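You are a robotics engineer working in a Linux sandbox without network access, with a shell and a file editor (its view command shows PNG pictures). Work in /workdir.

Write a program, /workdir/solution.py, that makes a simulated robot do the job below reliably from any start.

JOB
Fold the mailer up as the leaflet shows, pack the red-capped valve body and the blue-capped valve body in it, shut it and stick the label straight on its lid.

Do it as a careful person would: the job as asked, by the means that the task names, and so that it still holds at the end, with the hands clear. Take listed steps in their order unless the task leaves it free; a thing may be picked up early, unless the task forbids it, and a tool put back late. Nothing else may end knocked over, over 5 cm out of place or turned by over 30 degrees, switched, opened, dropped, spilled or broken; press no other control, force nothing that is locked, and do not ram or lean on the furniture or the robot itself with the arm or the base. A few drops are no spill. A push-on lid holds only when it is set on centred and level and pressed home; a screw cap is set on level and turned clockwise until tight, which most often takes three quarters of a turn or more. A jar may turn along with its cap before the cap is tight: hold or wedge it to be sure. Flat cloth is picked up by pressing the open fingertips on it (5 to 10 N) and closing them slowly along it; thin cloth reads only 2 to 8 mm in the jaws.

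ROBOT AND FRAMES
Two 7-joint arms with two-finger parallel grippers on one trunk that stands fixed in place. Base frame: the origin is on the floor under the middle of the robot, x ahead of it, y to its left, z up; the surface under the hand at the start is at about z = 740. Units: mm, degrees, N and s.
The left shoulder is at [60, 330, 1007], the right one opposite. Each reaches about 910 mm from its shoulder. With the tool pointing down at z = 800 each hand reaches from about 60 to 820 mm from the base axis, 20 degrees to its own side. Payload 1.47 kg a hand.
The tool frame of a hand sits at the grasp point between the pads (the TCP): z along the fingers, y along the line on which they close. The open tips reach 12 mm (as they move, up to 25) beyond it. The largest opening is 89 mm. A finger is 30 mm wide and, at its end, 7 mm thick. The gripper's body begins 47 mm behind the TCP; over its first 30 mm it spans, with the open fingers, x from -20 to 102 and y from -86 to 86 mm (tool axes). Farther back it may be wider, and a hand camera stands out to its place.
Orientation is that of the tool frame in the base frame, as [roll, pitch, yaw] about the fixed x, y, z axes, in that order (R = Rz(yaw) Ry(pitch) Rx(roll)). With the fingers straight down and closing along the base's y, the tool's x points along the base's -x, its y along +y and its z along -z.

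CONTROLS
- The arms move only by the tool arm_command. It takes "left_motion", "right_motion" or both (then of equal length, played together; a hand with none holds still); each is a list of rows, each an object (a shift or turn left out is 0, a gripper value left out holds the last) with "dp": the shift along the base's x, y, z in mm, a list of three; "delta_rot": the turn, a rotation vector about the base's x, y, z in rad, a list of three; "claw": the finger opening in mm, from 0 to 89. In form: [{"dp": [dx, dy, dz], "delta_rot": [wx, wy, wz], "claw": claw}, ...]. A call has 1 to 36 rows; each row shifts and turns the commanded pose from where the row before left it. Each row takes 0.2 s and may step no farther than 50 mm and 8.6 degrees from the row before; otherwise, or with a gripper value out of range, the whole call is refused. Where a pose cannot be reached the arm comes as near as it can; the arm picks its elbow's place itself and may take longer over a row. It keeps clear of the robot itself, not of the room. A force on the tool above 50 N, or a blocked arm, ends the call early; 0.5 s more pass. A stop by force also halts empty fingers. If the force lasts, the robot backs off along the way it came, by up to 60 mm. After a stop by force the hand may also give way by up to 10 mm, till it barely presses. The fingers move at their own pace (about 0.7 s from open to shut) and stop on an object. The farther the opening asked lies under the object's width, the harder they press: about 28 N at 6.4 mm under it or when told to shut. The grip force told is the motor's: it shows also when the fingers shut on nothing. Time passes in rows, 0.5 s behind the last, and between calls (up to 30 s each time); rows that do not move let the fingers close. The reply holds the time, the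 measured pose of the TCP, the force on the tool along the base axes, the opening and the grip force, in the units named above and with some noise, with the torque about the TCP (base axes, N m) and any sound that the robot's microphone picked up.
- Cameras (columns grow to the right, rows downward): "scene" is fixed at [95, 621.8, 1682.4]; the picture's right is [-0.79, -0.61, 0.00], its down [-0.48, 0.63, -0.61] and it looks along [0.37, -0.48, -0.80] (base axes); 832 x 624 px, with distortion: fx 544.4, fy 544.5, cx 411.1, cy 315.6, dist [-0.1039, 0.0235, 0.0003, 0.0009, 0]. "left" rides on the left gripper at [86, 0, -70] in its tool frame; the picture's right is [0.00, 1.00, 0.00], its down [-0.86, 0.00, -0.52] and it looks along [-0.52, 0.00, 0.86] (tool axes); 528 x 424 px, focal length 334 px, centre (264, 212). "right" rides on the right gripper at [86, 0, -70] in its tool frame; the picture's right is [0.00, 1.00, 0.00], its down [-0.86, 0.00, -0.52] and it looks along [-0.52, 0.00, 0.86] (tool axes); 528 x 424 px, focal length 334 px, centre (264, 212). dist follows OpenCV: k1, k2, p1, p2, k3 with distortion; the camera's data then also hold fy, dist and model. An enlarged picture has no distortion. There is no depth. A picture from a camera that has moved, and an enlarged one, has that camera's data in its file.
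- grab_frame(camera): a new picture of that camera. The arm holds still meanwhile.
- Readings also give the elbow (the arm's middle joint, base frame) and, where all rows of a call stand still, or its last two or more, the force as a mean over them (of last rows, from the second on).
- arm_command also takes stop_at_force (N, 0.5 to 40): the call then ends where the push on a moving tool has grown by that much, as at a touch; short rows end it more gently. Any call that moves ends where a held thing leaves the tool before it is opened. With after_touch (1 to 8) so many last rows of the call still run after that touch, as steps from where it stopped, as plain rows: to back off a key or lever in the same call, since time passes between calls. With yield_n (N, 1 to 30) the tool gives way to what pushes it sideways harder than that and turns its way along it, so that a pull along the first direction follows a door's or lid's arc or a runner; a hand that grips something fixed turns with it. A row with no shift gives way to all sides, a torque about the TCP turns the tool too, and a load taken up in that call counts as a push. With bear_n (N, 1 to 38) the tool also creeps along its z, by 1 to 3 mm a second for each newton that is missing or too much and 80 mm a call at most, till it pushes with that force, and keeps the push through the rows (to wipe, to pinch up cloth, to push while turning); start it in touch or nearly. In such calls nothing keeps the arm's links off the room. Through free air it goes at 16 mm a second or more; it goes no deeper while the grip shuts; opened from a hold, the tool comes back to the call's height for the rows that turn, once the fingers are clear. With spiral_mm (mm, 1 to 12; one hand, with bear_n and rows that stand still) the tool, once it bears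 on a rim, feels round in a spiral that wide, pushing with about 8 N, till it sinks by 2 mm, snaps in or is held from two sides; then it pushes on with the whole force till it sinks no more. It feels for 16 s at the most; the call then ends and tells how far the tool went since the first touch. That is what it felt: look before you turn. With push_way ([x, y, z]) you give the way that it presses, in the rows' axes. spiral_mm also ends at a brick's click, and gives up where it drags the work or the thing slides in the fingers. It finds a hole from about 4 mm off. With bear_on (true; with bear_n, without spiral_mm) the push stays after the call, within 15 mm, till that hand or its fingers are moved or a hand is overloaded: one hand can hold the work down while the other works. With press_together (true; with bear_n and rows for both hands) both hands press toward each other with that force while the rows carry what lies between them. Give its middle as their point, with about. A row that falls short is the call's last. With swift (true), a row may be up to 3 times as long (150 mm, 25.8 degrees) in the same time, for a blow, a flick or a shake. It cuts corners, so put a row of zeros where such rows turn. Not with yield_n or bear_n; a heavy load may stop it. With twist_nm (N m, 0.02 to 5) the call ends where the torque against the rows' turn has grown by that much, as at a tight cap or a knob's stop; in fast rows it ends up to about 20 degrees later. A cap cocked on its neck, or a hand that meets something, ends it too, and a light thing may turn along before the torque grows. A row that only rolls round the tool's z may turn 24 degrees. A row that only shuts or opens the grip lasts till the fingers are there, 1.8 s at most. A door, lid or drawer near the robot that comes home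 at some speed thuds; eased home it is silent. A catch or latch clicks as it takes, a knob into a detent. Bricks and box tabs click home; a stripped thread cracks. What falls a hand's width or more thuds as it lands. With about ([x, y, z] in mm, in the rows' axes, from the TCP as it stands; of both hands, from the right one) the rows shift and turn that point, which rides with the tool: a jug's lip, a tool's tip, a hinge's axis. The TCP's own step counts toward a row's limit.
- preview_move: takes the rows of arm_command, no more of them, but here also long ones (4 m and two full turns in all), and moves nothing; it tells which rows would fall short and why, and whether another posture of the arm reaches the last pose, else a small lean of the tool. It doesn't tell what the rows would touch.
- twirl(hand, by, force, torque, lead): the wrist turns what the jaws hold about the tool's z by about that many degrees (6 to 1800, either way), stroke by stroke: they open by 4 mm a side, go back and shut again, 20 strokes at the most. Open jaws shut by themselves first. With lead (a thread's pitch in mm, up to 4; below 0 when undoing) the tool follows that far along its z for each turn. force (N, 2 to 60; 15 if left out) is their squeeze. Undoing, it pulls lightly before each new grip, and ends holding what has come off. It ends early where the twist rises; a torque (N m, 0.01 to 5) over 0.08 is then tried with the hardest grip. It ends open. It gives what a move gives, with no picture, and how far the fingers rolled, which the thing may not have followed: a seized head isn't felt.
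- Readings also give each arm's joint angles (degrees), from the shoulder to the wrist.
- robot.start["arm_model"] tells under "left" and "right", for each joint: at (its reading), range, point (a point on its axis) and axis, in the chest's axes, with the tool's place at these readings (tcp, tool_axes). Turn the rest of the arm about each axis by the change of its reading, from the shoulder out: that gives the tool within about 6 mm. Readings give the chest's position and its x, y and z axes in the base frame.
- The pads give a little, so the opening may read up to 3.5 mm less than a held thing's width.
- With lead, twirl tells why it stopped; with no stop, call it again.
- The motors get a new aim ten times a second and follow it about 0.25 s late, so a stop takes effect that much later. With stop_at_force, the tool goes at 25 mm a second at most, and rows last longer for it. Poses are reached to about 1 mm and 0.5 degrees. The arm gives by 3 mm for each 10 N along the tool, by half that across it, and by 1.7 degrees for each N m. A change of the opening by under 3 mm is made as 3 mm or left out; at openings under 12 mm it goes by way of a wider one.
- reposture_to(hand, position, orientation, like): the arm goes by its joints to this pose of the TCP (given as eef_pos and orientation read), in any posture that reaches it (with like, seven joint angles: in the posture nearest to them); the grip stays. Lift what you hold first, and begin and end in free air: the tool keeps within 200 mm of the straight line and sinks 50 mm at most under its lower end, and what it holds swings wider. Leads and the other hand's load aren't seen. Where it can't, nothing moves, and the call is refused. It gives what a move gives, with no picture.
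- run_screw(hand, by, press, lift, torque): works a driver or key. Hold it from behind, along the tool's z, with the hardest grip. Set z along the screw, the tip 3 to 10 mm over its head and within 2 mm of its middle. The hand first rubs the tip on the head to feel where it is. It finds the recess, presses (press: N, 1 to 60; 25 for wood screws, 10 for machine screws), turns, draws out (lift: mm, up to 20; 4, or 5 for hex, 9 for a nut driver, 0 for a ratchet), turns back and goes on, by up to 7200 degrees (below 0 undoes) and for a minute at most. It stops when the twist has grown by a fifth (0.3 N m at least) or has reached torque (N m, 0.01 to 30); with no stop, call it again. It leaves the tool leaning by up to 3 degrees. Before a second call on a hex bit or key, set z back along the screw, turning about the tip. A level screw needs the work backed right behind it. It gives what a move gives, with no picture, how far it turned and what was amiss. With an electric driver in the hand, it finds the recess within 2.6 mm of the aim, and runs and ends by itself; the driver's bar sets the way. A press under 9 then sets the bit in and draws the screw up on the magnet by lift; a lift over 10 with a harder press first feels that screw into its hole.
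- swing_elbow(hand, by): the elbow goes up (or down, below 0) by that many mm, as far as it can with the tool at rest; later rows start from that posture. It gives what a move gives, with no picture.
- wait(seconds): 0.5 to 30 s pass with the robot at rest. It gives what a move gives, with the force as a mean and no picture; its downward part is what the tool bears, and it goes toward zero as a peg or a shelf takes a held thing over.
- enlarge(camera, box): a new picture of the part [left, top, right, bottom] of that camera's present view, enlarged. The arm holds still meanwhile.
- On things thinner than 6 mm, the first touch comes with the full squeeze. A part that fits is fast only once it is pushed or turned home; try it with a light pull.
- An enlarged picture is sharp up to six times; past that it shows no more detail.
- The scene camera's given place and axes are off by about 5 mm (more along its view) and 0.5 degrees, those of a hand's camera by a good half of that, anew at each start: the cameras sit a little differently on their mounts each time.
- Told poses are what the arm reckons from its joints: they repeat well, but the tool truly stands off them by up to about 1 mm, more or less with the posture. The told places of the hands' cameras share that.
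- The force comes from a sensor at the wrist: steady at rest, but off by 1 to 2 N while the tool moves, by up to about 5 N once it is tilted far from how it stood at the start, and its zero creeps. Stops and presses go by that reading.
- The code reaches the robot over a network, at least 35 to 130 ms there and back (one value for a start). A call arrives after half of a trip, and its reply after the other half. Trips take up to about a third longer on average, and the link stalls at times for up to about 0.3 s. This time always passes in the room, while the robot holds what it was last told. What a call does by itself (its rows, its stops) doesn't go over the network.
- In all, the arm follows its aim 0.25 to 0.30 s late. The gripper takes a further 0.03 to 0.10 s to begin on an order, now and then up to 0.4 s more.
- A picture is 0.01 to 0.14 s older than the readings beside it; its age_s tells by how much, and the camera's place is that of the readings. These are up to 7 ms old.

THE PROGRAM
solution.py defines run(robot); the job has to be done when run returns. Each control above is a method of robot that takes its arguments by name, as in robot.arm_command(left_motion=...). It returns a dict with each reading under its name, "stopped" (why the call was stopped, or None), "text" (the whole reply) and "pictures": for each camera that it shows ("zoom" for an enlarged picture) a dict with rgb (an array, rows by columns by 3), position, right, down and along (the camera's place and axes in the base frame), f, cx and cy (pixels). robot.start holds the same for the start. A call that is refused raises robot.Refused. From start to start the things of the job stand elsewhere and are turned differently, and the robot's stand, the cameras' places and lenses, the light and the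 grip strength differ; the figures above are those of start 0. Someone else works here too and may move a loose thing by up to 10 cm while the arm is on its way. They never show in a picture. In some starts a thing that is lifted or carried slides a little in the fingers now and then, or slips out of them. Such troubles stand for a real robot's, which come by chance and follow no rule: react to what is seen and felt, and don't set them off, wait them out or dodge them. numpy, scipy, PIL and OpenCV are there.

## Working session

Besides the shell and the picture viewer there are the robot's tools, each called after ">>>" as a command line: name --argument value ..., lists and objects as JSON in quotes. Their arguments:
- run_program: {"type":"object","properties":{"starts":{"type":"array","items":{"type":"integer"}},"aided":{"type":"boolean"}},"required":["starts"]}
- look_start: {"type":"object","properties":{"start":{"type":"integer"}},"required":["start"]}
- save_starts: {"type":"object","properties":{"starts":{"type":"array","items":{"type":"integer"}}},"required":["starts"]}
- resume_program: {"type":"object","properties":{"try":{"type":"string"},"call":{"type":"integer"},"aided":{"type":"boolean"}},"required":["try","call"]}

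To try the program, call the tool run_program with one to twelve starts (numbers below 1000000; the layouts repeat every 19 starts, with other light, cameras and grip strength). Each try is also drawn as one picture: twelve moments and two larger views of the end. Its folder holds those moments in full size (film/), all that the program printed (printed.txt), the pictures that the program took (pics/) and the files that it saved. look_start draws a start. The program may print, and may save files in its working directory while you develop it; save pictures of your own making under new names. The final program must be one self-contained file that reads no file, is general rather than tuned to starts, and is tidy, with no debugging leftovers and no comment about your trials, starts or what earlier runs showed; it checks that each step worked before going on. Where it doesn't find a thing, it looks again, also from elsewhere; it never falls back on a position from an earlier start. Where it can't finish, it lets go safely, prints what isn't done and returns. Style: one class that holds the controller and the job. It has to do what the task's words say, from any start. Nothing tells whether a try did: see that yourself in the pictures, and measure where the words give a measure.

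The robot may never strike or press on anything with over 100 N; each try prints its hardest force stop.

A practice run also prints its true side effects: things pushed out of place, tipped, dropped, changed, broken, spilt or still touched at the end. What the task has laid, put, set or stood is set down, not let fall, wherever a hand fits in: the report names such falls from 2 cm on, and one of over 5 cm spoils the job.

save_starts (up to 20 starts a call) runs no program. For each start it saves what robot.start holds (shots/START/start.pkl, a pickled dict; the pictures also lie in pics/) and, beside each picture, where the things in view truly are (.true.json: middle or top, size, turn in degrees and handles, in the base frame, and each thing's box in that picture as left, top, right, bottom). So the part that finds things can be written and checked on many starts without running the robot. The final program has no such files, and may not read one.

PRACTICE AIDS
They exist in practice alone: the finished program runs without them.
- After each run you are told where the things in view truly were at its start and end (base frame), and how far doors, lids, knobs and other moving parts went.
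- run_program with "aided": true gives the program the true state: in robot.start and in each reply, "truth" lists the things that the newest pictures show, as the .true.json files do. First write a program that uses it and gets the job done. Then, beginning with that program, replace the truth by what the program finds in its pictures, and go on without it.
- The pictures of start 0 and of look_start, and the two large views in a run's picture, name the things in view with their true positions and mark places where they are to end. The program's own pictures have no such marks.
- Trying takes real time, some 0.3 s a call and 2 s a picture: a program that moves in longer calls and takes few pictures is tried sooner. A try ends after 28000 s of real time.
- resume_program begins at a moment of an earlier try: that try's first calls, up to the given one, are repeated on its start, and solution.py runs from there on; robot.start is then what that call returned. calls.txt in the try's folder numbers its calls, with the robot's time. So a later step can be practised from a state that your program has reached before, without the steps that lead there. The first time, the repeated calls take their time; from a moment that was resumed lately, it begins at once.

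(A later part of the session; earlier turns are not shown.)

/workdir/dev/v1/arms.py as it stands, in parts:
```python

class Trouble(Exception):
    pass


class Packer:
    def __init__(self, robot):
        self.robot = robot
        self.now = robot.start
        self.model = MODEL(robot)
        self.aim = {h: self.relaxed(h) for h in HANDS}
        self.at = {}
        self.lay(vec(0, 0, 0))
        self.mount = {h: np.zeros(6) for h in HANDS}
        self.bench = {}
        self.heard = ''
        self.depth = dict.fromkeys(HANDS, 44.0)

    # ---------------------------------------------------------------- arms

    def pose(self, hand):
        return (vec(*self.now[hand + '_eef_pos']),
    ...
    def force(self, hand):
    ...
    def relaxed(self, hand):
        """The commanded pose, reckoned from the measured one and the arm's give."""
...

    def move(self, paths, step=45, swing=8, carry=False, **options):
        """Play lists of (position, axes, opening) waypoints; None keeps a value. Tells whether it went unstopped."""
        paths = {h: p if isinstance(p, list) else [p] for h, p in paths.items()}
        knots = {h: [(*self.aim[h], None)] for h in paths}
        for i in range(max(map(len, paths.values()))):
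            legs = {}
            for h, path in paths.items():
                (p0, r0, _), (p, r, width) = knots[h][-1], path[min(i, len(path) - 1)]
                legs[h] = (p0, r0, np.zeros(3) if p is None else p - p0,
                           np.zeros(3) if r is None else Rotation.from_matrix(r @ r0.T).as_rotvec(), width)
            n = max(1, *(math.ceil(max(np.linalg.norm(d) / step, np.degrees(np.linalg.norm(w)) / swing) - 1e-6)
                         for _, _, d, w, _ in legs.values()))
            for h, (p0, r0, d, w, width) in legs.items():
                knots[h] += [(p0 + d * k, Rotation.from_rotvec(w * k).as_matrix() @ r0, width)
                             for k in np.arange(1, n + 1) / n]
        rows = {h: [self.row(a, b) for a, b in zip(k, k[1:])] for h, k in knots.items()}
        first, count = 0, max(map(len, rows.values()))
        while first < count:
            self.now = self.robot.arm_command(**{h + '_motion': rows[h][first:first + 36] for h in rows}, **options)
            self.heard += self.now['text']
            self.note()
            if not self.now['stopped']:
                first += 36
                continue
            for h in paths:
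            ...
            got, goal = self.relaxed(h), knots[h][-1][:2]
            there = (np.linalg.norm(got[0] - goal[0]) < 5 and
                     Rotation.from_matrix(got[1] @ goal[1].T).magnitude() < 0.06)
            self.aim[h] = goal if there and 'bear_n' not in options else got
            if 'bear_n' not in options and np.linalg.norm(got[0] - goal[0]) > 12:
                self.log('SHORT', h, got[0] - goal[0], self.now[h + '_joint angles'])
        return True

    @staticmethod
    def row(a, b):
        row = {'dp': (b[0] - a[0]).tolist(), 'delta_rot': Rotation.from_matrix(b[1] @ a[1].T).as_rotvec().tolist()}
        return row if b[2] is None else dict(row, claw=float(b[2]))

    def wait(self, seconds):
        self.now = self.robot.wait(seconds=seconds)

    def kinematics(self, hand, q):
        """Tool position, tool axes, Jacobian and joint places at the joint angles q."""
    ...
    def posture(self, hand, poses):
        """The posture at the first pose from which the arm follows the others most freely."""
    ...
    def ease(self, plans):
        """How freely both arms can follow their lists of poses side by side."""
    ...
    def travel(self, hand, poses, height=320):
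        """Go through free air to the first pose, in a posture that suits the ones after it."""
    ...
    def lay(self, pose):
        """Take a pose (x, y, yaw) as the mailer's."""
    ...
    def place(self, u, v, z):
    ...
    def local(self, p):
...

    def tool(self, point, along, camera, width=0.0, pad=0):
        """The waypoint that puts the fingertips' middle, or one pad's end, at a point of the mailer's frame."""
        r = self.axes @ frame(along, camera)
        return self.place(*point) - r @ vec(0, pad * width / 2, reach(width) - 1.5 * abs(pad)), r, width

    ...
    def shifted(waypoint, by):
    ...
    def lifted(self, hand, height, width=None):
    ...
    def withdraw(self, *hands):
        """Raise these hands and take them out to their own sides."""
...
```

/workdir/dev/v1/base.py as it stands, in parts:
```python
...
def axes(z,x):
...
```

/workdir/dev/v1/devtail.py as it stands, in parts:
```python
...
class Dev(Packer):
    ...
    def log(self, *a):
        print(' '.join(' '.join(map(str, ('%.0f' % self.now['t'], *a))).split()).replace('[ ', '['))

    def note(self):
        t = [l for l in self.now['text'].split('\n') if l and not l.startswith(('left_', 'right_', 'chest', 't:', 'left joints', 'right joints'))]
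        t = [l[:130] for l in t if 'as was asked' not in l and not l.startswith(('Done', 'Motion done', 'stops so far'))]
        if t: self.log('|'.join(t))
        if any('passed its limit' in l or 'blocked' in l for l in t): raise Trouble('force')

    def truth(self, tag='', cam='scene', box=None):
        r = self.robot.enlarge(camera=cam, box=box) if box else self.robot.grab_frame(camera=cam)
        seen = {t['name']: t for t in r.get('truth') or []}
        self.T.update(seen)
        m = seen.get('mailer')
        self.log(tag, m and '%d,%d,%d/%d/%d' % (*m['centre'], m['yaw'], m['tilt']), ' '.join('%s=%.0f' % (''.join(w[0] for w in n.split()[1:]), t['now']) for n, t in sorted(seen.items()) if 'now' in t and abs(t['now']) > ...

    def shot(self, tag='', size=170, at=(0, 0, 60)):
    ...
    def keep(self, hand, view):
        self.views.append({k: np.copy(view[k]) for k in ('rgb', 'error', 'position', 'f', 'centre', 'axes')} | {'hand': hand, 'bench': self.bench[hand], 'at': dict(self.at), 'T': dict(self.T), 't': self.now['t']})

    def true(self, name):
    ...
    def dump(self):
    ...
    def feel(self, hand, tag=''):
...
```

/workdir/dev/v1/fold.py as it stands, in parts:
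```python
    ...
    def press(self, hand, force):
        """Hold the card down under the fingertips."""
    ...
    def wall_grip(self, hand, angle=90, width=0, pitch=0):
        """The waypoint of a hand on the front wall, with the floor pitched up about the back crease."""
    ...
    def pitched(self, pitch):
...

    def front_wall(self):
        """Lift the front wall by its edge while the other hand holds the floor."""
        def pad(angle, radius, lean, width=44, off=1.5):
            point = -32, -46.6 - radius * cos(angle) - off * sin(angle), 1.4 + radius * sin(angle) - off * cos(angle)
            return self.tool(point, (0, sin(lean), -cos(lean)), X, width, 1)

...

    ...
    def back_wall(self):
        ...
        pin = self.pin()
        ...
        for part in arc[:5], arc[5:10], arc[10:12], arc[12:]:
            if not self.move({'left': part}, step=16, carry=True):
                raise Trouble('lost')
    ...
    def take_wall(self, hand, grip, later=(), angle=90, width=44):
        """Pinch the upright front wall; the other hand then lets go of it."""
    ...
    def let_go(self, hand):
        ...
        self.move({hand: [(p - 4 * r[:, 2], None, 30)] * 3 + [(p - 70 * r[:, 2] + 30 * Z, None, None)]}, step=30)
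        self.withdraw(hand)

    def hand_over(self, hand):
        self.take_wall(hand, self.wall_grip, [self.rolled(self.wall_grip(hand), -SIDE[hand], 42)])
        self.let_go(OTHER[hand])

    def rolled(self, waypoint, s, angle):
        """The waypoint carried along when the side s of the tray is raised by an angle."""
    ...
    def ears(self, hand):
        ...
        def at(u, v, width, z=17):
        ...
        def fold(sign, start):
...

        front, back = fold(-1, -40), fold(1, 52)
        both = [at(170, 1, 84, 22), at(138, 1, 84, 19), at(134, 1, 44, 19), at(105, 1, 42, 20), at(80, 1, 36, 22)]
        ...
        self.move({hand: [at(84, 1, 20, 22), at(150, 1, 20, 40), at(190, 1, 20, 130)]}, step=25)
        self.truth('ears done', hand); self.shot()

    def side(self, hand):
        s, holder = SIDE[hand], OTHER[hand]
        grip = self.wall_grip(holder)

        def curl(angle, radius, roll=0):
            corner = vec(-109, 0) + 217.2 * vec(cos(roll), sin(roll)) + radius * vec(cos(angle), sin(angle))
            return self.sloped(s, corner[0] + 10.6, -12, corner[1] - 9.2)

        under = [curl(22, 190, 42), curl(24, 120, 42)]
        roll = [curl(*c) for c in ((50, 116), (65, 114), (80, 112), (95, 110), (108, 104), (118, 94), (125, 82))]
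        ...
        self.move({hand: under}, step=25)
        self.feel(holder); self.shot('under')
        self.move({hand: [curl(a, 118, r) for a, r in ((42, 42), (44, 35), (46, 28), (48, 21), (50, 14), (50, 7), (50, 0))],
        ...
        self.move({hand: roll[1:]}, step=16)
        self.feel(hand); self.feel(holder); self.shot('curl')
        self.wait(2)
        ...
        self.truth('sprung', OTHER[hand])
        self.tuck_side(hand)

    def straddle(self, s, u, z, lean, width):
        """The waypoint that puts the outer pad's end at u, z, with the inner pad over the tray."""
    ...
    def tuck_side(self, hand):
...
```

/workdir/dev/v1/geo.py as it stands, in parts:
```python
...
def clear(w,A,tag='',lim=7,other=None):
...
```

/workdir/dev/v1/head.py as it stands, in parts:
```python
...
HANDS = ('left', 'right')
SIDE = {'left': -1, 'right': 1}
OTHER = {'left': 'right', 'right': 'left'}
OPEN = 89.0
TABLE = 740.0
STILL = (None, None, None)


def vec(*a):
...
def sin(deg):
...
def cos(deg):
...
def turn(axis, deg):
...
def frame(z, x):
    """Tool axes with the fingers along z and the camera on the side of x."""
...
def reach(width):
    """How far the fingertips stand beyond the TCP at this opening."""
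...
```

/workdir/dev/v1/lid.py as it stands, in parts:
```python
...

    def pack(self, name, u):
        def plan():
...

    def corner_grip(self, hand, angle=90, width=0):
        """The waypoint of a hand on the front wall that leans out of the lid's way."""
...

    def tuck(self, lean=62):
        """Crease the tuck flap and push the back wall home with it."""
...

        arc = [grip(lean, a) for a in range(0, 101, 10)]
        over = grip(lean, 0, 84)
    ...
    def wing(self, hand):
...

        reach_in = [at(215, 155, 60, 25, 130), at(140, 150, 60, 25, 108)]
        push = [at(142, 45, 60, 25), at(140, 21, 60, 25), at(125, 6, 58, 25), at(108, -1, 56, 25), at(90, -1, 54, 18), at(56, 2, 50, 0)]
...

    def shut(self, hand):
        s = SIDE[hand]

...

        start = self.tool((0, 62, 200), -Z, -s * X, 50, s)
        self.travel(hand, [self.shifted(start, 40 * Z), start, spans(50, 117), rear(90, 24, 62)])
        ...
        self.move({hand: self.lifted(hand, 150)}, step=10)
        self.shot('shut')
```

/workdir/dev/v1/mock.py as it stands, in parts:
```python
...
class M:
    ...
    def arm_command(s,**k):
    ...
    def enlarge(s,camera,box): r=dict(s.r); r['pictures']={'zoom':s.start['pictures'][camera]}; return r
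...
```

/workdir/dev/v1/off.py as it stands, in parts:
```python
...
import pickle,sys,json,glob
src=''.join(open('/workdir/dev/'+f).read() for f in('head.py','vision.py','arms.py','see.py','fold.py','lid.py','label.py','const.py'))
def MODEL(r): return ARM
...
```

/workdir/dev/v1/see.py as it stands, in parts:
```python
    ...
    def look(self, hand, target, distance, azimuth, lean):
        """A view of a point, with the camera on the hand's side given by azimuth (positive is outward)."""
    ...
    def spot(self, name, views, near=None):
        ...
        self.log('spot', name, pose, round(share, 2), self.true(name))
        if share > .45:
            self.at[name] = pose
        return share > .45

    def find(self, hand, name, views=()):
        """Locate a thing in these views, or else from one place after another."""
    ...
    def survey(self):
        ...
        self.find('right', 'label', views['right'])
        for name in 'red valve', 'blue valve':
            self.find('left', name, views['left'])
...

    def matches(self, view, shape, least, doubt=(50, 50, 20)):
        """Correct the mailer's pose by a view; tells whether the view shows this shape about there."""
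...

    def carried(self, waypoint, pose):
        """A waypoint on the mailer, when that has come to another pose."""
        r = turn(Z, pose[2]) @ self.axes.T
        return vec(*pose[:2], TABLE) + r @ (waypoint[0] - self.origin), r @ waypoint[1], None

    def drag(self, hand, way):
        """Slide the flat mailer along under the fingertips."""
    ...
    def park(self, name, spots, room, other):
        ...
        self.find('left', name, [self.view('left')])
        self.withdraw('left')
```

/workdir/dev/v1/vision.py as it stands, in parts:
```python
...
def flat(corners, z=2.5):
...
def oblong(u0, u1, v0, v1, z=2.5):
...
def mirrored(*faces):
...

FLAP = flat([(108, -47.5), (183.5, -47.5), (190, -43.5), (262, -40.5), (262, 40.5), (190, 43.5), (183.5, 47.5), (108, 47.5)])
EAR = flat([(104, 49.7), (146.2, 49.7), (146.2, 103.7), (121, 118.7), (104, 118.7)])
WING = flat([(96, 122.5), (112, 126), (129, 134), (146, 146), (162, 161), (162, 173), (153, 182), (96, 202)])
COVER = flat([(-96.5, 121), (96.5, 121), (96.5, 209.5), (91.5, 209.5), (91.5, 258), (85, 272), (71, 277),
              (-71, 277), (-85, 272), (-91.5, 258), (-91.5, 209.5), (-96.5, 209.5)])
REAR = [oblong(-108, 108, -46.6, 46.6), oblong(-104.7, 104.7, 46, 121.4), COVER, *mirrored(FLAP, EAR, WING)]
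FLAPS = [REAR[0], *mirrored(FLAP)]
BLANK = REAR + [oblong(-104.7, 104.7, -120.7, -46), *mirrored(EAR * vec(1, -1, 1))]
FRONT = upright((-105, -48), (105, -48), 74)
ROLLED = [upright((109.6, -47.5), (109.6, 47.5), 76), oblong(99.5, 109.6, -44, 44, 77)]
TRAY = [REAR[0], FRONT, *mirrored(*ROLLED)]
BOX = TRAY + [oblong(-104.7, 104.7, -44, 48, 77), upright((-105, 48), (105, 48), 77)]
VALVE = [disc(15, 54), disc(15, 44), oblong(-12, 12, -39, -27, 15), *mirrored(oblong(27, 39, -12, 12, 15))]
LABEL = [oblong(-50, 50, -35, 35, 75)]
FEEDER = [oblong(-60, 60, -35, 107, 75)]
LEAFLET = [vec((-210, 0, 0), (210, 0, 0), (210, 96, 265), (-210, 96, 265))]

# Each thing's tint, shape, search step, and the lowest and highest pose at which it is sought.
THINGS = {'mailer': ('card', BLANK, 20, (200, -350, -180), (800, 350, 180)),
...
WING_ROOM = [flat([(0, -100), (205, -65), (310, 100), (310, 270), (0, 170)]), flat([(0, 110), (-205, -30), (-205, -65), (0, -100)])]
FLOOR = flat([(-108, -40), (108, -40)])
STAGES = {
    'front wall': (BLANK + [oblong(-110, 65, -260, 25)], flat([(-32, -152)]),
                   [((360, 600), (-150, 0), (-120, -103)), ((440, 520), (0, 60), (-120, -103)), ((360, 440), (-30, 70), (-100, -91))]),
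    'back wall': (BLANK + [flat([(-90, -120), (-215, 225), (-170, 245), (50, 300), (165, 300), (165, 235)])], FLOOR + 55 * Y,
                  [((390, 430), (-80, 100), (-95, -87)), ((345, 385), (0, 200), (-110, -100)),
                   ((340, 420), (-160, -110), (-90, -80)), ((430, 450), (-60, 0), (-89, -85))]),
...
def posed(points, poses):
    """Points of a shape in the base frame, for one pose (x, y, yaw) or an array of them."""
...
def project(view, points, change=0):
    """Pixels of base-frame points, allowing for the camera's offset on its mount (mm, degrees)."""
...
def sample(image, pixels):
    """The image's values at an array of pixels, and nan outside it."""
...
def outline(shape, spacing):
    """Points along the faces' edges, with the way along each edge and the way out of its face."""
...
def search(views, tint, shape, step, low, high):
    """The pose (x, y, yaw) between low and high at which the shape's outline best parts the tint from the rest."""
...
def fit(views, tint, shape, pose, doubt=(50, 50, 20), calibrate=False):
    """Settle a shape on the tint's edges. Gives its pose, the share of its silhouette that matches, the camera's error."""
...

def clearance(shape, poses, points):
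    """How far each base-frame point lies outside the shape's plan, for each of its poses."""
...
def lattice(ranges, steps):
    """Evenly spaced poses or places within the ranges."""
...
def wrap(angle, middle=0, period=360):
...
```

```bash
cd /workdir/dev; python3 - <<'E'
import re
def sub(f,a,b,n=1):
    s=open(f).read(); assert s.count(a)>=1,(f,a); open(f,'w').write(s.replace(a,b) if n==0 else s.replace(a,b,n))
sub('arms.py','''
class Trouble(Exception):
    pass

''','''
''')
sub('head.py',"STILL = (None, None, None)\n","STILL = (None, None, None)\nTrouble = RuntimeError\n")
sub('arms.py',"""        self.depth = dict.fromkeys(HANDS, 44.0)
""","""        self.depth = dict.fromkeys(HANDS, 44.0)
        self.held = {}
        self.shape = BLANK
        self.loose = list(VALVES)
""")
s=open('arms.py').read()
a=s.index("    def move("); b=s.index("        paths = {h: p if")
s=s[:a]+'''    def move(self, paths, step=45, swing=8, **options):
        """Play lists of (position, axes, opening) waypoints; None keeps a value. Tells whether a touch ended it."""
'''+s[b:]
a=s.index("        first, count = 0"); b=s.index("    @staticmethod\n    def row")
s=s[:a]+'''        count = max(map(len, rows.values()))
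        for first in range(0, count, 36):
            self.now = self.robot.arm_command(**{h + '_motion': rows[h][first:first + 36] for h in rows}, **options)
            self.heard += self.now['text']
            self.note()
            if self.now['stopped']:
                break
        for h in paths:
            got, goal = self.relaxed(h), knots[h][-1][:2]
            there = np.linalg.norm(got[0] - goal[0]) < 5 and Rotation.from_matrix(got[1] @ goal[1].T).magnitude() < .06
            self.aim[h] = goal if there and not options and not self.now['stopped'] else got
            if not options and not self.now['stopped'] and np.linalg.norm(got[0] - goal[0]) > 12:
                self.log('SHORT', h, got[0] - goal[0], self.now[h + '_joint angles'])
        if any(self.now[h + '_width'] < least for h, least in self.held.items()):
            raise Trouble('the grip is lost')
        freed = re.search(r'row (\\d+).*left the tool', self.now['text'])
        if freed:
            rest = {h: k[min(first + int(freed[1]), count):] for h, k in knots.items()}
            return self.move(rest, step + 1, swing + .1, **options)
        if self.now['stopped'] and 'as was asked' not in self.now['text']:
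            raise Trouble('a hand meets something')
        return bool(self.now['stopped'])

'''+s[b:]
s=s.replace('''    def tool(self, point''','''    def carried(self, waypoint, pose):
        """A waypoint on the mailer, when that has come to another pose."""
        r = turn(Z, pose[2]) @ self.axes.T
        return vec(*pose[:2], TABLE) + r @ (waypoint[0] - self.origin), r @ waypoint[1], None

    def tool(self, point''')
open('arms.py','w').write(s)

sub('vision.py',"FLAP = flat(",'''def hinged(faces, v, angle):
    """Faces turned about the crease that runs across the mailer at v."""
    return [(face - v * Y) @ turn(X, angle).T + v * Y for face in faces]


FLAP = flat(''')
sub('vision.py',"""REAR = [oblong(-108, 108, -46.6, 46.6), oblong(-104.7, 104.7, 46, 121.4), COVER, *mirrored(FLAP, EAR, WING)]
FLAPS = [REAR[0], *mirrored(FLAP)]
BLANK = REAR + [oblong(-104.7, 104.7, -120.7, -46), *mirrored(EAR * vec(1, -1, 1))]
""","""BACK_PANELS = [oblong(-104.7, 104.7, 46, 121.4), COVER, *mirrored(EAR, WING)]
FRONT_PANELS = [oblong(-104.7, 104.7, -120.7, -46), *mirrored(EAR * vec(1, -1, 1))]
FLAPS = [oblong(-108, 108, -46.6, 46.6), *mirrored(FLAP)]
REAR = FLAPS + BACK_PANELS
BLANK = REAR + FRONT_PANELS
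""")
sub('vision.py',"TRAY = [REAR[0], FRONT,","HALF = [FLAPS[0], FLAP, FRONT, *mirrored(*ROLLED)[::2]]\nTRAY = [FLAPS[0], FRONT,")
sub('vision.py',"# Each thing's tint","VALVES = {'red valve': 43, 'blue valve': -43}\n\n# Each thing's tint")
s=open('vision.py').read()
a=s.index("    'front wall': (BLANK"); b=s.index("    'back wall': (")
s=s[:a]+s[b:]
s=s.replace("FLOOR = flat(","FRONT_ROOM = BLANK + [oblong(-110, 110, -260, 25)]\nFLOOR = flat(")
s=s.replace("def clearance(",'''def slant(view, pose, faces, v, angles):
    """The angle about the crease at v at which the faces' outline best parts the card from the rest."""
    def contrast(angle):
        points, _, out = outline(hinged(faces, v, angle), 8)
        inner, outer = (sample(view['card'], project(view, posed(points + k * out, pose))) for k in (-4, 4))
        return np.nansum(inner - outer)

    return abs(max(angles, key=contrast))


def clearance(''')
open('vision.py','w').write(s)

s=open('see.py').read()
a=s.index("    def matches(")
s=s[:a]+'''    def matches(self, *views):
        """Correct the mailer's pose by these views; tells whether they show it about there."""
        pose, share, _ = fit(views, 'card', self.shape, self.at['mailer'])
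        self.log('match', pose, round(share, 2), 'was', self.at['mailer'], self.true('mailer'))
        if share > .4:
            self.lay(pose)
        return share > .4

    def locate(self, hand):
        """Look down on the mailer, note its pose and give the view."""
        aside = SIDE[hand] * (130 if self.held else 40)
        for stance in (420, -90, 35), (450, -20, 31), (540, -90, 35):
            view = self.look(hand, self.place(aside, 10, 0), *stance)
            if self.matches(view):
                return view
            pose = search([view], 'card', self.shape, 10, self.at['mailer'] - (130, 130, 40), self.at['mailer'] + (130, 130, 40))
            if pose is not None and fit([view], 'card', self.shape, pose)[1] > .4:
                self.lay(pose)
                self.matches(view)
                return view
        raise Trouble('the mailer does not look as it should')

    def lean(self, view):
        """How steeply the back wall and the lid stand."""
        angle = slant(view, self.at['mailer'], BACK_PANELS[:2], 46.6, range(0, 101, 2))
        self.log('lean', angle, self.T.get('mailer back wall', {}).get('now'), self.T.get('mailer lid', {}).get('now'))
        return angle

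    # ---------------------------------------------------------------- making room

    def obstacles(self, valves=()):
        """Points round the label's feeder, the leaflet and these valves."""
        things = [('label', FEEDER), ('leaflet', LEAFLET)] + [(name, VALVE) for name in valves]
        return np.vstack([posed(outline(shape, 15)[0], self.at[name]) for name, shape in things if name in self.at])

    def route(self, stage, shape, start, valves=()):
        """Poses that take the mailer past the obstacles to a place with room for a stage, as near as may be."""
        taken, borne, regions = STAGES[stage]
        obstacles = self.obstacles(valves)
        poses = np.vstack([lattice(region, (12, 12, 3)) for region in regions])
        if any(all(a - 4 <= p <= b + 4 for p, (a, b) in zip(start, region)) for region in regions):
            poses = np.vstack([poses, start])
        room = np.minimum(clearance(taken, poses, obstacles).min(1), (posed(borne, poses)[..., 0].min(1) - self.edge) * 2 + 25)
        far = np.abs(poses - start) @ (1, 1, 4)
        goal = poses[np.argmax(np.minimum(room, 40) + np.minimum(room, 20) - far / 25 - 15 * (far > 0))]
        self.log('place', stage, goal, 'room', room[(poses == goal).all(1)][0].round())
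        detours = lattice([(-120, 120), (-120, 120), (-.5, .5)], (30, 30, .25)) * (1, 1, goal[2] - start[2]) * (goal != start).any()
        vias = (start + goal) / 2 + detours
        ways = np.concatenate([np.linspace(start, vias, 9, axis=1)[:, 1:], np.linspace(vias, goal, 9, axis=1)[:, 1:]], 1)
        room = clearance(shape, ways, obstacles).min(1).reshape(len(vias), -1)
        strain = np.maximum(0, 20 - room).sum(1) + np.maximum(0, self.edge + 5 - ways[..., 0]).sum(1)
        best = np.argmin(strain + np.abs(detours) @ (.1, .1, .2))
        if detours[best].any() or room[best].min() < 20: self.log('route', detours[best], 'room', room[best].min().round())
        return ways[best]

    def make_room(self):
        """Move the valves out of the way of the folding that is still to come."""
        way = self.route('back wall', REAR, self.at['mailer'])
        onward = self.route('sides', FLAPS, way[-1])
        taken = [(FRONT_ROOM if self.shape is BLANK else REAR, self.at['mailer']), (REAR, way), (FLAPS, onward),
                 (STAGES['back wall'][0], way[-1]), (STAGES['sides'][0], onward[-1])]

        def room(points):
            return np.min([clearance(shape, poses, points).min(0) for shape, poses in taken], 0)

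        spots = lattice([(max(self.edge + 70, 300), 720), (100, 540)], (10, 10))
        for attempt in range(6):
            rooms = {name: room(self.at[name][None])[0] for name in VALVES}
            name, other = sorted(rooms, key=rooms.get)
            if rooms[name] > 60:
                return
            self.park(name, spots, room(spots), self.at[other])
        raise Trouble('there is no room to fold the mailer')

    # ---------------------------------------------------------------- the valves

    def take_valve(self, name, azimuth):
        """Grip a valve by its top cap, with the camera at the azimuth that suits the valve's yaw."""
        def grip(height):
            x, y, yaw = self.at[name]
            return vec(x, y, TABLE + height + reach(30)), frame(-Z, turn(Z, azimuth(yaw)) @ X), 56

        for attempt in range(4):
            self.travel('left', [grip(170), grip(33)])
            for height in 170, 85, 85, 85, 85:
                self.move({'left': grip(height)}, step=30)
                aimed = self.at[name]
                if not self.spot(name, [self.view('left')], aimed):
                    self.find('left', name)
                    break
                if height < 100 and np.linalg.norm((self.at[name] - aimed)[:2]) < 3:
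                    self.move({'left': [grip(33)] * 2}, step=18)
                    self.move({'left': (None, None, 0)})
                    self.feel('left', name)
                    if 25 < self.now['left_width'] < 35:
                        self.held['left'] = 15
                        return
                    self.move({'left': [grip(33)] * 3 + [grip(170)]})
                    break
        raise Trouble('the %s is not to be gripped' % name)

    def set_down(self, name, way, put):
        """Carry the held valve along a way, lower it until it stands and see where it is."""
        try:
            self.move({'left': way + [self.shifted(put, 9 * Z)]}, step=25)
            self.move({'left': self.shifted(put, -4 * Z)}, step=2, stop_at_force=2)
            self.feel('left', 'put')
        except Trouble as trouble:
            print('Carrying the %s: %s.' % (name, trouble))
        self.held.clear()
        self.at[name] = vec(*self.aim['left'][0][:2], self.at[name][2])
        self.move({'left': [(None, None, 44)] * 2 + [self.lifted('left', 190)]}, step=30)
        self.find('left', name, [self.view('left')])

    def park(self, name, spots, room, other):
        """Set a valve down at the nearest of these spots that has room."""
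        start = self.at[name][:2]
        passing = np.linalg.norm(np.linspace(start, spots, 12)[2:] - other[:2], axis=2).min(0)
        apart = np.linalg.norm(spots[:, None] - self.obstacles()[:, :2], axis=2).min(1)
        room = np.min([room - 80, passing - 90, apart - 90], 0)
        spot = spots[np.argmax(np.minimum(room, 0) * 10 - np.linalg.norm(spots - start, axis=1))]
        self.log('park', name, spot)
        self.take_valve(name, lambda yaw: -100)
        p, r = self.aim['left']
        put = vec(*spot, p[2]), r, None
        self.set_down(name, [(p + 12 * Z, r, None), self.shifted(put, 12 * Z)], put)

    def pack(self, name):
        """Stand a valve in its half of the tray."""
        def twist(yaw):
            return wrap(self.at['mailer'][2] - yaw, -20, 180)

        def slot(yaw):
            return self.place(VALVES[name], 4, 0) + 11.5 * turn(Z, yaw)[:, 1]

        self.release()
        self.locate('left')
        self.take_valve(name, lambda yaw: -105 - (twist(yaw) + 20) * 2 / 9)
        (p, r), yaw = self.aim['left'], self.at[name][2]
        put = vec(*slot(yaw + twist(yaw))[:2], p[2] + 3), turn(Z, twist(yaw)) @ r, None
        u, v, z = self.local(p + 92 * Z)
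        round_lid = [(self.place(min(u, -290), v, z), r, None), (self.place(-290, -10, z), put[1], None)] * int(v > 45)
        self.set_down(name, [(p + 92 * Z, r, None), *round_lid, self.shifted(put, 89 * Z)], put)
        yaw = self.at[name][2]
        self.log('packed', self.local(vec(*self.at[name][:2], 0)), wrap(twist(yaw), 0, 180))
        if np.linalg.norm(self.at[name][:2] - slot(yaw)[:2]) > 10 or abs(wrap(twist(yaw), 0, 180)) > 15:
            raise Trouble('the %s is not in its place' % name)
        self.loose.remove(name)
'''
s=s.replace('''        if share > .45:
            self.at[name] = pose
        return share > .45''','''        if share > .4:
            self.at[name] = pose
        return share > .4''')
s=s.replace("for name in 'red valve', 'blue valve':","for name in VALVES:")
open('see.py','w').write(s)

s=open('fold.py').read()
a=s.index("    def front_wall("); b=s.index("    def rolled(")
s=s[:a]+'''    def take_wall(self, hand, grip, later):
        """Pinch the front wall, which at first stands only part way up."""
        angle, width = (80, 72) if self.shape is REAR else (90, 44)
        over = grip(hand, angle, width)
        self.travel(hand, [self.shifted(over, -70 * over[1][:, 2] + 30 * Z), over, *later])
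        self.move({hand: [over] + [grip(hand, angle, 20)] * 3}, step=25)
        self.move({hand: [grip(hand, angle)] * 3})
        self.feel(hand, 'pinch')
        if not 1.5 < self.now[hand + '_width'] < 6:
            raise Trouble('the front wall is not in the fingers')
        self.held[hand] = 1.5
        self.depth[hand] += (self.pose(hand)[0] - self.aim[hand][0])[2] / sin(angle)

    def let_go(self, hand):
        self.held.pop(hand, None)
        p, r = self.aim[hand]
        self.move({hand: [(p - 4 * r[:, 2], None, 30)] * 3 + [(p - 70 * r[:, 2] + 30 * Z, None, None)]}, step=30)
        self.withdraw(hand)

    def release(self):
        for hand in list(self.held):
            self.let_go(hand)

    def slide(self, hand, way):
        """Take the mailer along by its front wall."""
        if (way != self.at['mailer']).any():
            self.move({hand: [self.carried(self.aim[hand], pose) for pose in way[[7, -1]]]}, step=14, swing=4)
            self.lay(way[-1])

    def steady(self, hand, stage, grip, later=list):
        """Have the other hand hold the mailer at a place for this stage, and give this hand's view of it."""
        holder = OTHER[hand]
        if holder not in self.held:
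            self.locate(holder)
        way = self.route(stage, self.shape, self.at['mailer'], self.loose)
        if holder not in self.held:
            self.depth[holder] = 44
            self.take_wall(holder, grip, [self.carried(grip(holder), pose) for pose in way[3::4]] +
                           [self.carried(waypoint, way[-1]) for waypoint in later()])
        if hand in self.held:
            self.let_go(hand)
        self.slide(holder, way)
        view = self.locate(hand)
        self.log('grip off', self.local(self.aim[holder][0]) - self.local(grip(holder)[0]))
        if np.linalg.norm(self.aim[holder][0] - grip(holder)[0]) > 20:
            raise Trouble('the mailer has moved in the fingers')
        return view

    def lifting_pad(self, style, angle, radius, lean, width=44, off=1.5):
        """The waypoint that puts one pad's end behind the front wall, when that stands at an angle."""
        _, u, camera, _ = style
        point = u, -46.6 - radius * cos(angle) - off * sin(angle), 1.4 + radius * sin(angle) - off * cos(angle)
        return self.tool(point, (0, sin(lean), -cos(lean)), camera * X, width, camera)

    def lifting_plans(self, style):
        """The main waypoints of the hand that lifts the front wall and of the one that holds the floor."""
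        hand, u, _, lean = style
        start = self.lifting_pad(style, 0, 85, 4.5, off=-6)
        hold = self.tool((u, -2, 14), (0, -sin(lean), -cos(lean)), Y, OPEN)
        return {hand: [self.shifted(start, self.axes @ vec(100 * SIDE[hand], -40, 160)), start,
                       self.lifting_pad(style, 35, 62, 46), self.lifting_pad(style, 100, 62, 46)],
                OTHER[hand]: [self.shifted(hold, self.axes @ vec(-70 * SIDE[hand], 20, 130)), hold]}

    def front_wall(self):
        """Lift the front wall by its edge while the other hand holds the floor."""
        self.shape = BLANK
        self.make_room()
        self.withdraw(*HANDS)
        style = max(((h, 32 * SIDE[h] * u, -SIDE[h] * camera, lean) for lean in (17, 25) for h in HANDS
                     for u, camera in ((1, 1), (-1, 1), (1, -1))),
                    key=lambda s: min(self.ease(self.lifting_plans(s)), 0) - s[3] / 4)
        hand, holder, before = style[0], OTHER[style[0]], self.at['mailer']
        self.log('style', style, self.ease(self.lifting_plans(style)))
        plans = self.lifting_plans(style)
        for h in plans:
            self.travel(h, plans[h])
        self.move({hand: self.shifted(plans[hand][1], 50 * Z), holder: self.shifted(plans[holder][1], 60 * Z)})
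        self.wait(1)
        if not self.matches(*map(self.view, HANDS)) or np.abs(self.at['mailer'] - before).max() > 8:
            self.withdraw(*HANDS)
            self.find(holder, 'mailer')
            self.lay(self.at['mailer'])
            raise Trouble('the mailer has moved')
        self.move({holder: self.lifting_plans(style)[holder][1]})
        self.press(holder, 33)
        self.feel(holder)
        level = self.start_crease(style)

        def pad(*place, **options):
            return self.lifting_pad(style, *place, **options)

        self.wait(2)
        self.move({hand: [pad(27, 88, 28), pad(12, 92, 42)]}, step=10)
        self.move({hand: [self.shifted(pad(0, r, 46, off=-5.5), level * Z) for r in (92, 62)]}, step=12)
        self.feel(hand, 'scoop')
        sweep = [pad(a, 62, 46, np.interp(a, (28, 58), (44, 14))) for a in np.linspace(16, 104, 12)]
        self.move({hand: sweep}, step=14)
        self.wait(4)
        self.move({hand: sweep[-2:6:-1] + [self.shifted(sweep[7], -60 * sweep[7][1][:, 2])]}, step=20)
        self.move({h: self.lifted(h, 150) for h in HANDS})
        self.withdraw(*HANDS)
        self.shape = REAR
        angle = slant(self.locate('left'), self.at['mailer'], FRONT_PANELS, -46.6, range(-100, 1, 2))
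        self.log('front', angle); self.truth()
        if angle < 40:
            raise Trouble('the front wall does not stay up')

    def start_crease(self, style):
        """Press a pad on the front wall's edge and raise it by friction. Gives the bench's level as felt, plus 6."""
        def edge(angle, radius=74, off=1.5):
            return self.lifting_pad(style, angle, radius, 4.5 + .6 * angle, off=off)

        hand, start, near = style[0], edge(0, 85, -6), edge(0, 77)
        for attempt in range(4):
            self.move({hand: [self.shifted(start, 25 * Z), start]}, step=20)
            touched = self.move({hand: self.shifted(start, -9 * Z)}, step=2, stop_at_force=2)
            level = self.pose(hand)[0][2] if touched else start[0][2] - 6.7
            self.log('level', touched, round(level - start[0][2], 1))
            self.move({hand: [(vec(*w[0][:2], level), w[1], None) for w in (start, near)]}, step=3)
            self.move({hand: [STILL] * 7}, bear_n=12, push_way=self.axes[:, 1].tolist())
            self.feel(hand, 'edge')
            for a, b in (0, 10), (10, 21), (21, 32):
                way = self.axes @ vec(0, cos((a + b) / 2), -sin((a + b) / 2))
                lag = self.aim[hand][0] - self.pose(hand)[0]
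                base = (lag @ way) * way + self.pose(hand)[0] - edge(a)[0]
                self.move({hand: [self.shifted(edge(c), base) for c in np.linspace(a, b, 5)[1:]]},
                          bear_n=14, push_way=way.tolist())
                self.feel(hand, b)
                if self.force(hand) @ way > -3:
                    break
            else:
                return level - start[0][2] + 6
            self.move({hand: self.shifted(start, 40 * Z)}, step=20)
        raise Trouble('the front wall does not lift')

    def back_wall(self):
        """Pin the far end and turn the floor over about the back crease, so that the back wall stays up."""
        self.steady('right', 'back wall', self.wall_grip, lambda: map(self.pitched, range(0, 131, 26)))
        pin = self.tool((55, 250, 18), (-cos(58) * cos(8), -cos(58) * sin(8), -sin(58)), (-.14, .99, 0))
        arc = [self.pitched(p) for p in range(0, 131, 10)]
        self.travel('right', [self.shifted(pin, 70 * Z), pin])
        self.move({'right': pin})
        self.press('right', 28)
        self.feel('right', 'pin')
        self.move({'left': arc}, step=16)
        self.wait(4)
        self.feel('left'); self.feel('right'); self.truth()
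        self.move({'left': arc[-2:7:-1]}, step=22)
        self.move({'right': [self.shifted(pin, self.axes @ by) for by in (vec(20, 0, 15), vec(130, 0, 130))]}, step=25)
        self.withdraw('right')
        self.move({'left': arc[7::-1] + [self.wall_grip('left')]}, step=22)
        self.feel('left')
        self.shape = FLAPS
        if self.lean(self.locate('right')) < 45:
            raise Trouble('the back wall does not stay up')

    def hold_tray(self, hand):
        holder = OTHER[hand]
        self.steady(hand, 'sides', self.wall_grip, lambda: [self.rolled(self.wall_grip(holder), SIDE[hand], 42)])

'''+s[b:]
s=s.replace('''        front, back = fold(-1, -40)''','''        self.hold_tray(hand)
        front, back = fold(-1, -40)''')
s=s.replace('''        grip = self.wall_grip(holder)

        def curl''','''
        def curl''').replace('''        under = [curl(22''','''        self.hold_tray(hand)
        grip = *self.aim[holder], None
        under = [curl(22''')
s=s.replace("        self.tuck_side(hand)\n","        self.tuck_side(hand)\n        self.shape = HALF if hand == 'left' else TRAY\n")
s=s.replace("; self.shot()\n","\n").replace("; self.shot('under')","").replace("; self.shot('curl')","")
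open('fold.py','w').write(s)

s=open('lid.py').read()
a=s.index("    def pack("); b=s.index("    def corner_grip")
s=s[:a]+s[b:]
s=s.replace("def tuck(self, lean=62):","def tuck(self):").replace("        arc = [grip(lean, a) for","        self.withdraw('left')\n        lean = self.lean(self.steady('left', 'tuck', self.corner_grip))\n        arc = [grip(lean, a) for").replace(", carry=True","")
s=s.replace("        reach_in = [","        self.steady(hand, hand + ' wing', self.corner_grip)\n        reach_in = [")
s=s.replace("def shut(self, hand):\n        s = SIDE[hand]","def shut(self):\n        hand, s = 'right', 1")
s=s.replace("        start = self.tool((0, 62, 200)","        self.steady(hand, 'label', self.corner_grip)\n        self.release()\n        self.locate(hand)\n        start = self.tool((0, 62, 200)")
s=s.replace("        self.shot('shut')\n","        self.withdraw(hand)\n        self.shape = BOX\n        self.truth('shut')\n")
open('lid.py','w').write(s)
E
cat > label.py <<'E'

    # ---------------------------------------------------------------- the label

    def label_grip(self, pose, z, slew, width=None, back=0):
        """The waypoint of the right hand on the corner of a label that lies at a pose and height."""
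        along = vec(-sin(slew) * cos(12), cos(slew) * cos(12), -sin(12))
        r = turn(Z, pose[2]) @ frame(along, np.cross(along, Z))
        return posed(vec((28, -28, z)), pose)[0] - (reach(0) + back) * r[:, 2], r, width

    def label_place(self, u):
        return vec(*self.place(u, 1, 0)[:2], self.at['mailer'][2])

    def label_seen(self, view, z):
        """The pose of the label over the lid at about this height."""
        shape, near = [LABEL[0] + (z - 75) * Z], self.label_place(18)
        pose = search([view], 'paper', shape, 6, near - 45, near + 45)
        pose, share, _ = (None, 0, 0) if pose is None else fit([view], 'paper', shape, pose)
        self.log('label', pose, round(share, 2), self.true('label'))
        if share < .3:
            raise Trouble('the label is not over the lid')
        return pose

    def label(self):
        """Peel the label off its feeder by a corner, lay it on the lid where the leaflet shows it and press it on."""
        def way(slew):
            return [self.label_grip(self.at['label'], 75, slew, 26, 50), self.label_grip(self.at['label'], 75, slew, 26),
                    self.label_grip(self.label_place(16), 137, slew), self.label_grip(self.label_place(16), 96, slew, 12, 48)]

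        self.find('right', 'label')
        self.locate('left')
        slew = max((60, 45, 75, 90), key=lambda slew: min(10, self.posture('right', way(slew))[0]))
        self.log('slew', slew)
        self.travel('right', way(slew))
        self.move({'right': [way(slew)[1]] * 2 + [self.label_grip(self.at['label'], 75, slew, 0)] * 3}, step=15)
        self.feel('right')
        self.move({'right': self.label_grip(self.at['label'], 90, slew)}, step=4)
        self.move({'right': self.label_grip(self.at['label'], 137, slew)}, step=12)
        goal = self.label_place(16)
        self.move({'right': [self.label_grip(goal, z, slew) for z in (137, 112)]}, step=25)
        for attempt in range(4):
            view = self.view('left')
            self.matches(view)
            miss = self.label_place(16) - self.label_seen(view, 108)
            if np.abs(miss * (1, 1, 3)).max() < 3:
                break
            goal = goal + miss
            self.move({'right': self.label_grip(goal, 112, slew)}, step=10)
        self.move({'right': self.label_grip(goal, 92, slew)}, step=3)
        self.feel('right'); self.log(self.true('label'))
        pin = self.tool((-4, 6, 96), -Z, -X)
        self.travel('left', [self.shifted(pin, 80 * Z), pin])
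        self.move({'left': pin})
        self.move({'left': [STILL] * 12}, bear_n=8, push_way=[0, 0, -1], bear_on=True)
        self.feel('left')
        self.move({'right': [self.label_grip(goal, 96, slew, 12, back) for back in (0, 0, 0, 48)]}, step=4)
        self.move({'right': self.lifted('right', 200)})
        self.withdraw('right')
        for u in 22, 52, -16:
            top = self.tool((u, 2, 86), -Z, -X)
            self.move({'left': [self.lifted('left', 125), self.shifted(top, 15 * Z), top]}, step=20)
            self.move({'left': [STILL] * 7}, bear_n=8)
            self.feel('left')
        pose = self.label_seen(self.locate('left'), 77)
        self.log('label off', self.local(vec(*pose[:2], TABLE)), pose[2] - self.at['mailer'][2])
        self.withdraw('left')

    # ---------------------------------------------------------------- the job

    def steps(self):
        return [('finding the things', self.survey), ('raising the front wall', self.front_wall), ('raising the back wall', self.back_wall),
                ('folding the right ears', self.ears, 'right'), ('folding the left ears', self.ears, 'left'),
                ('rolling the left side over', self.side, 'left'), ('rolling the right side over', self.side, 'right'),
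                *(('packing the ' + name, self.pack, name) for name in VALVES), ('creasing the tuck flap', self.tuck),
                ('folding the left wing', self.wing, 'left'), ('folding the right wing', self.wing, 'right'),
                ('shutting the lid', self.shut), ('sticking the label on', self.label)]
E
python3 - <<'E'
s=open('/workdir/dev/devtail.py').read()
s=s.replace("""        print(' '.join(' '.join(map(str, ('%.0f' % self.now['t'], *a))).split()).replace('[ ', '['))""","""        if a[0] == 'ease': return
        print(' '.join(' '.join(map(str, ('%.0f' % self.now['t'], *a))).split()).replace('[ ', '['), file=open('log.txt', 'a'))""")
s=s.replace("""        if any('passed its limit' in l or 'blocked' in l for l in t): raise Trouble('force')\n""","")
s=s.replace("""        r = self.robot.enlarge(camera=cam, box=box)""","""        if not self.T: return
        r = self.robot.enlarge(camera=cam, box=box)""")
s=s.replace("self.views.append({k:","self.views.append({'shape': self.shape} | {k:")
s+='''
    def go(self, first=0, last=99, state=None):
        import pickle, traceback
        if state:
            self.__dict__.update(pickle.loads(state)); self.shape = globals()[self.shape]; self.lay(self.at['mailer'])
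        try:
            for k, (what, step, *args) in list(enumerate(self.steps()))[first:last]:
                self.wait(.5 + k / 100)
                self.log('####', k, what)
                st = {n: getattr(self, n) for n in ('at', 'mount', 'bench', 'depth', 'held', 'loose', 'edge', 'aim') if hasattr(self, n)}
                st['shape'] = [n for n in ('BLANK', 'REAR', 'FLAPS', 'HALF', 'TRAY', 'BOX') if globals()[n] is self.shape][0]
                open('state%d.pkl' % k, 'wb').write(pickle.dumps(st))
                step(*args)
        except Exception as e:
            self.log('TROUBLE', what, repr(e), traceback.format_exc()[-300:] if not isinstance(e, Trouble) else ''); print('TROUBLE', what, e)
            self.shot()
        finally:
            self.dump()
'''
open('/workdir/dev/devtail.py','w').write(s)
E
cat > e7.py <<'E'


def run(robot):
    b = Dev(robot); b.go(0, 3)
E
cat > pp <<'E'
#!/bin/bash
# log.txt of the newest run (or run $4), all starts; $1 = grep pattern, $2 = width, $3 = start
cd /workdir/runs; n=${4:-$(ls | tail -1 | cut -d_ -f1)}; for d in $(ls -d ${n}_start${3:-*} | sort -V); do echo "== $d"; grep -E "${1:-.}" $d/log.txt | cut -c1-${2:-130}; done
E
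cd ..; dev/b e7.py
```

```text
(no output)
```

```bash
cd /workdir; python3 - <<'E'
s=open('dev/fold.py').read()
s=s.replace("""        holder = OTHER[hand]
        if holder not in self.held:
            self.locate(holder)""","""        holder = OTHER[hand]
        if hand not in self.held:
            self.withdraw(hand)
        if holder not in self.held:
            self.locate(holder)""")
open('dev/fold.py','w').write(s)
s=open('dev/lid.py').read()
s=s.replace("        self.withdraw('left')\n        lean =","        lean =")
open('dev/lid.py','w').write(s)
E
dev/b e7.py
```

```text
(no output)
```

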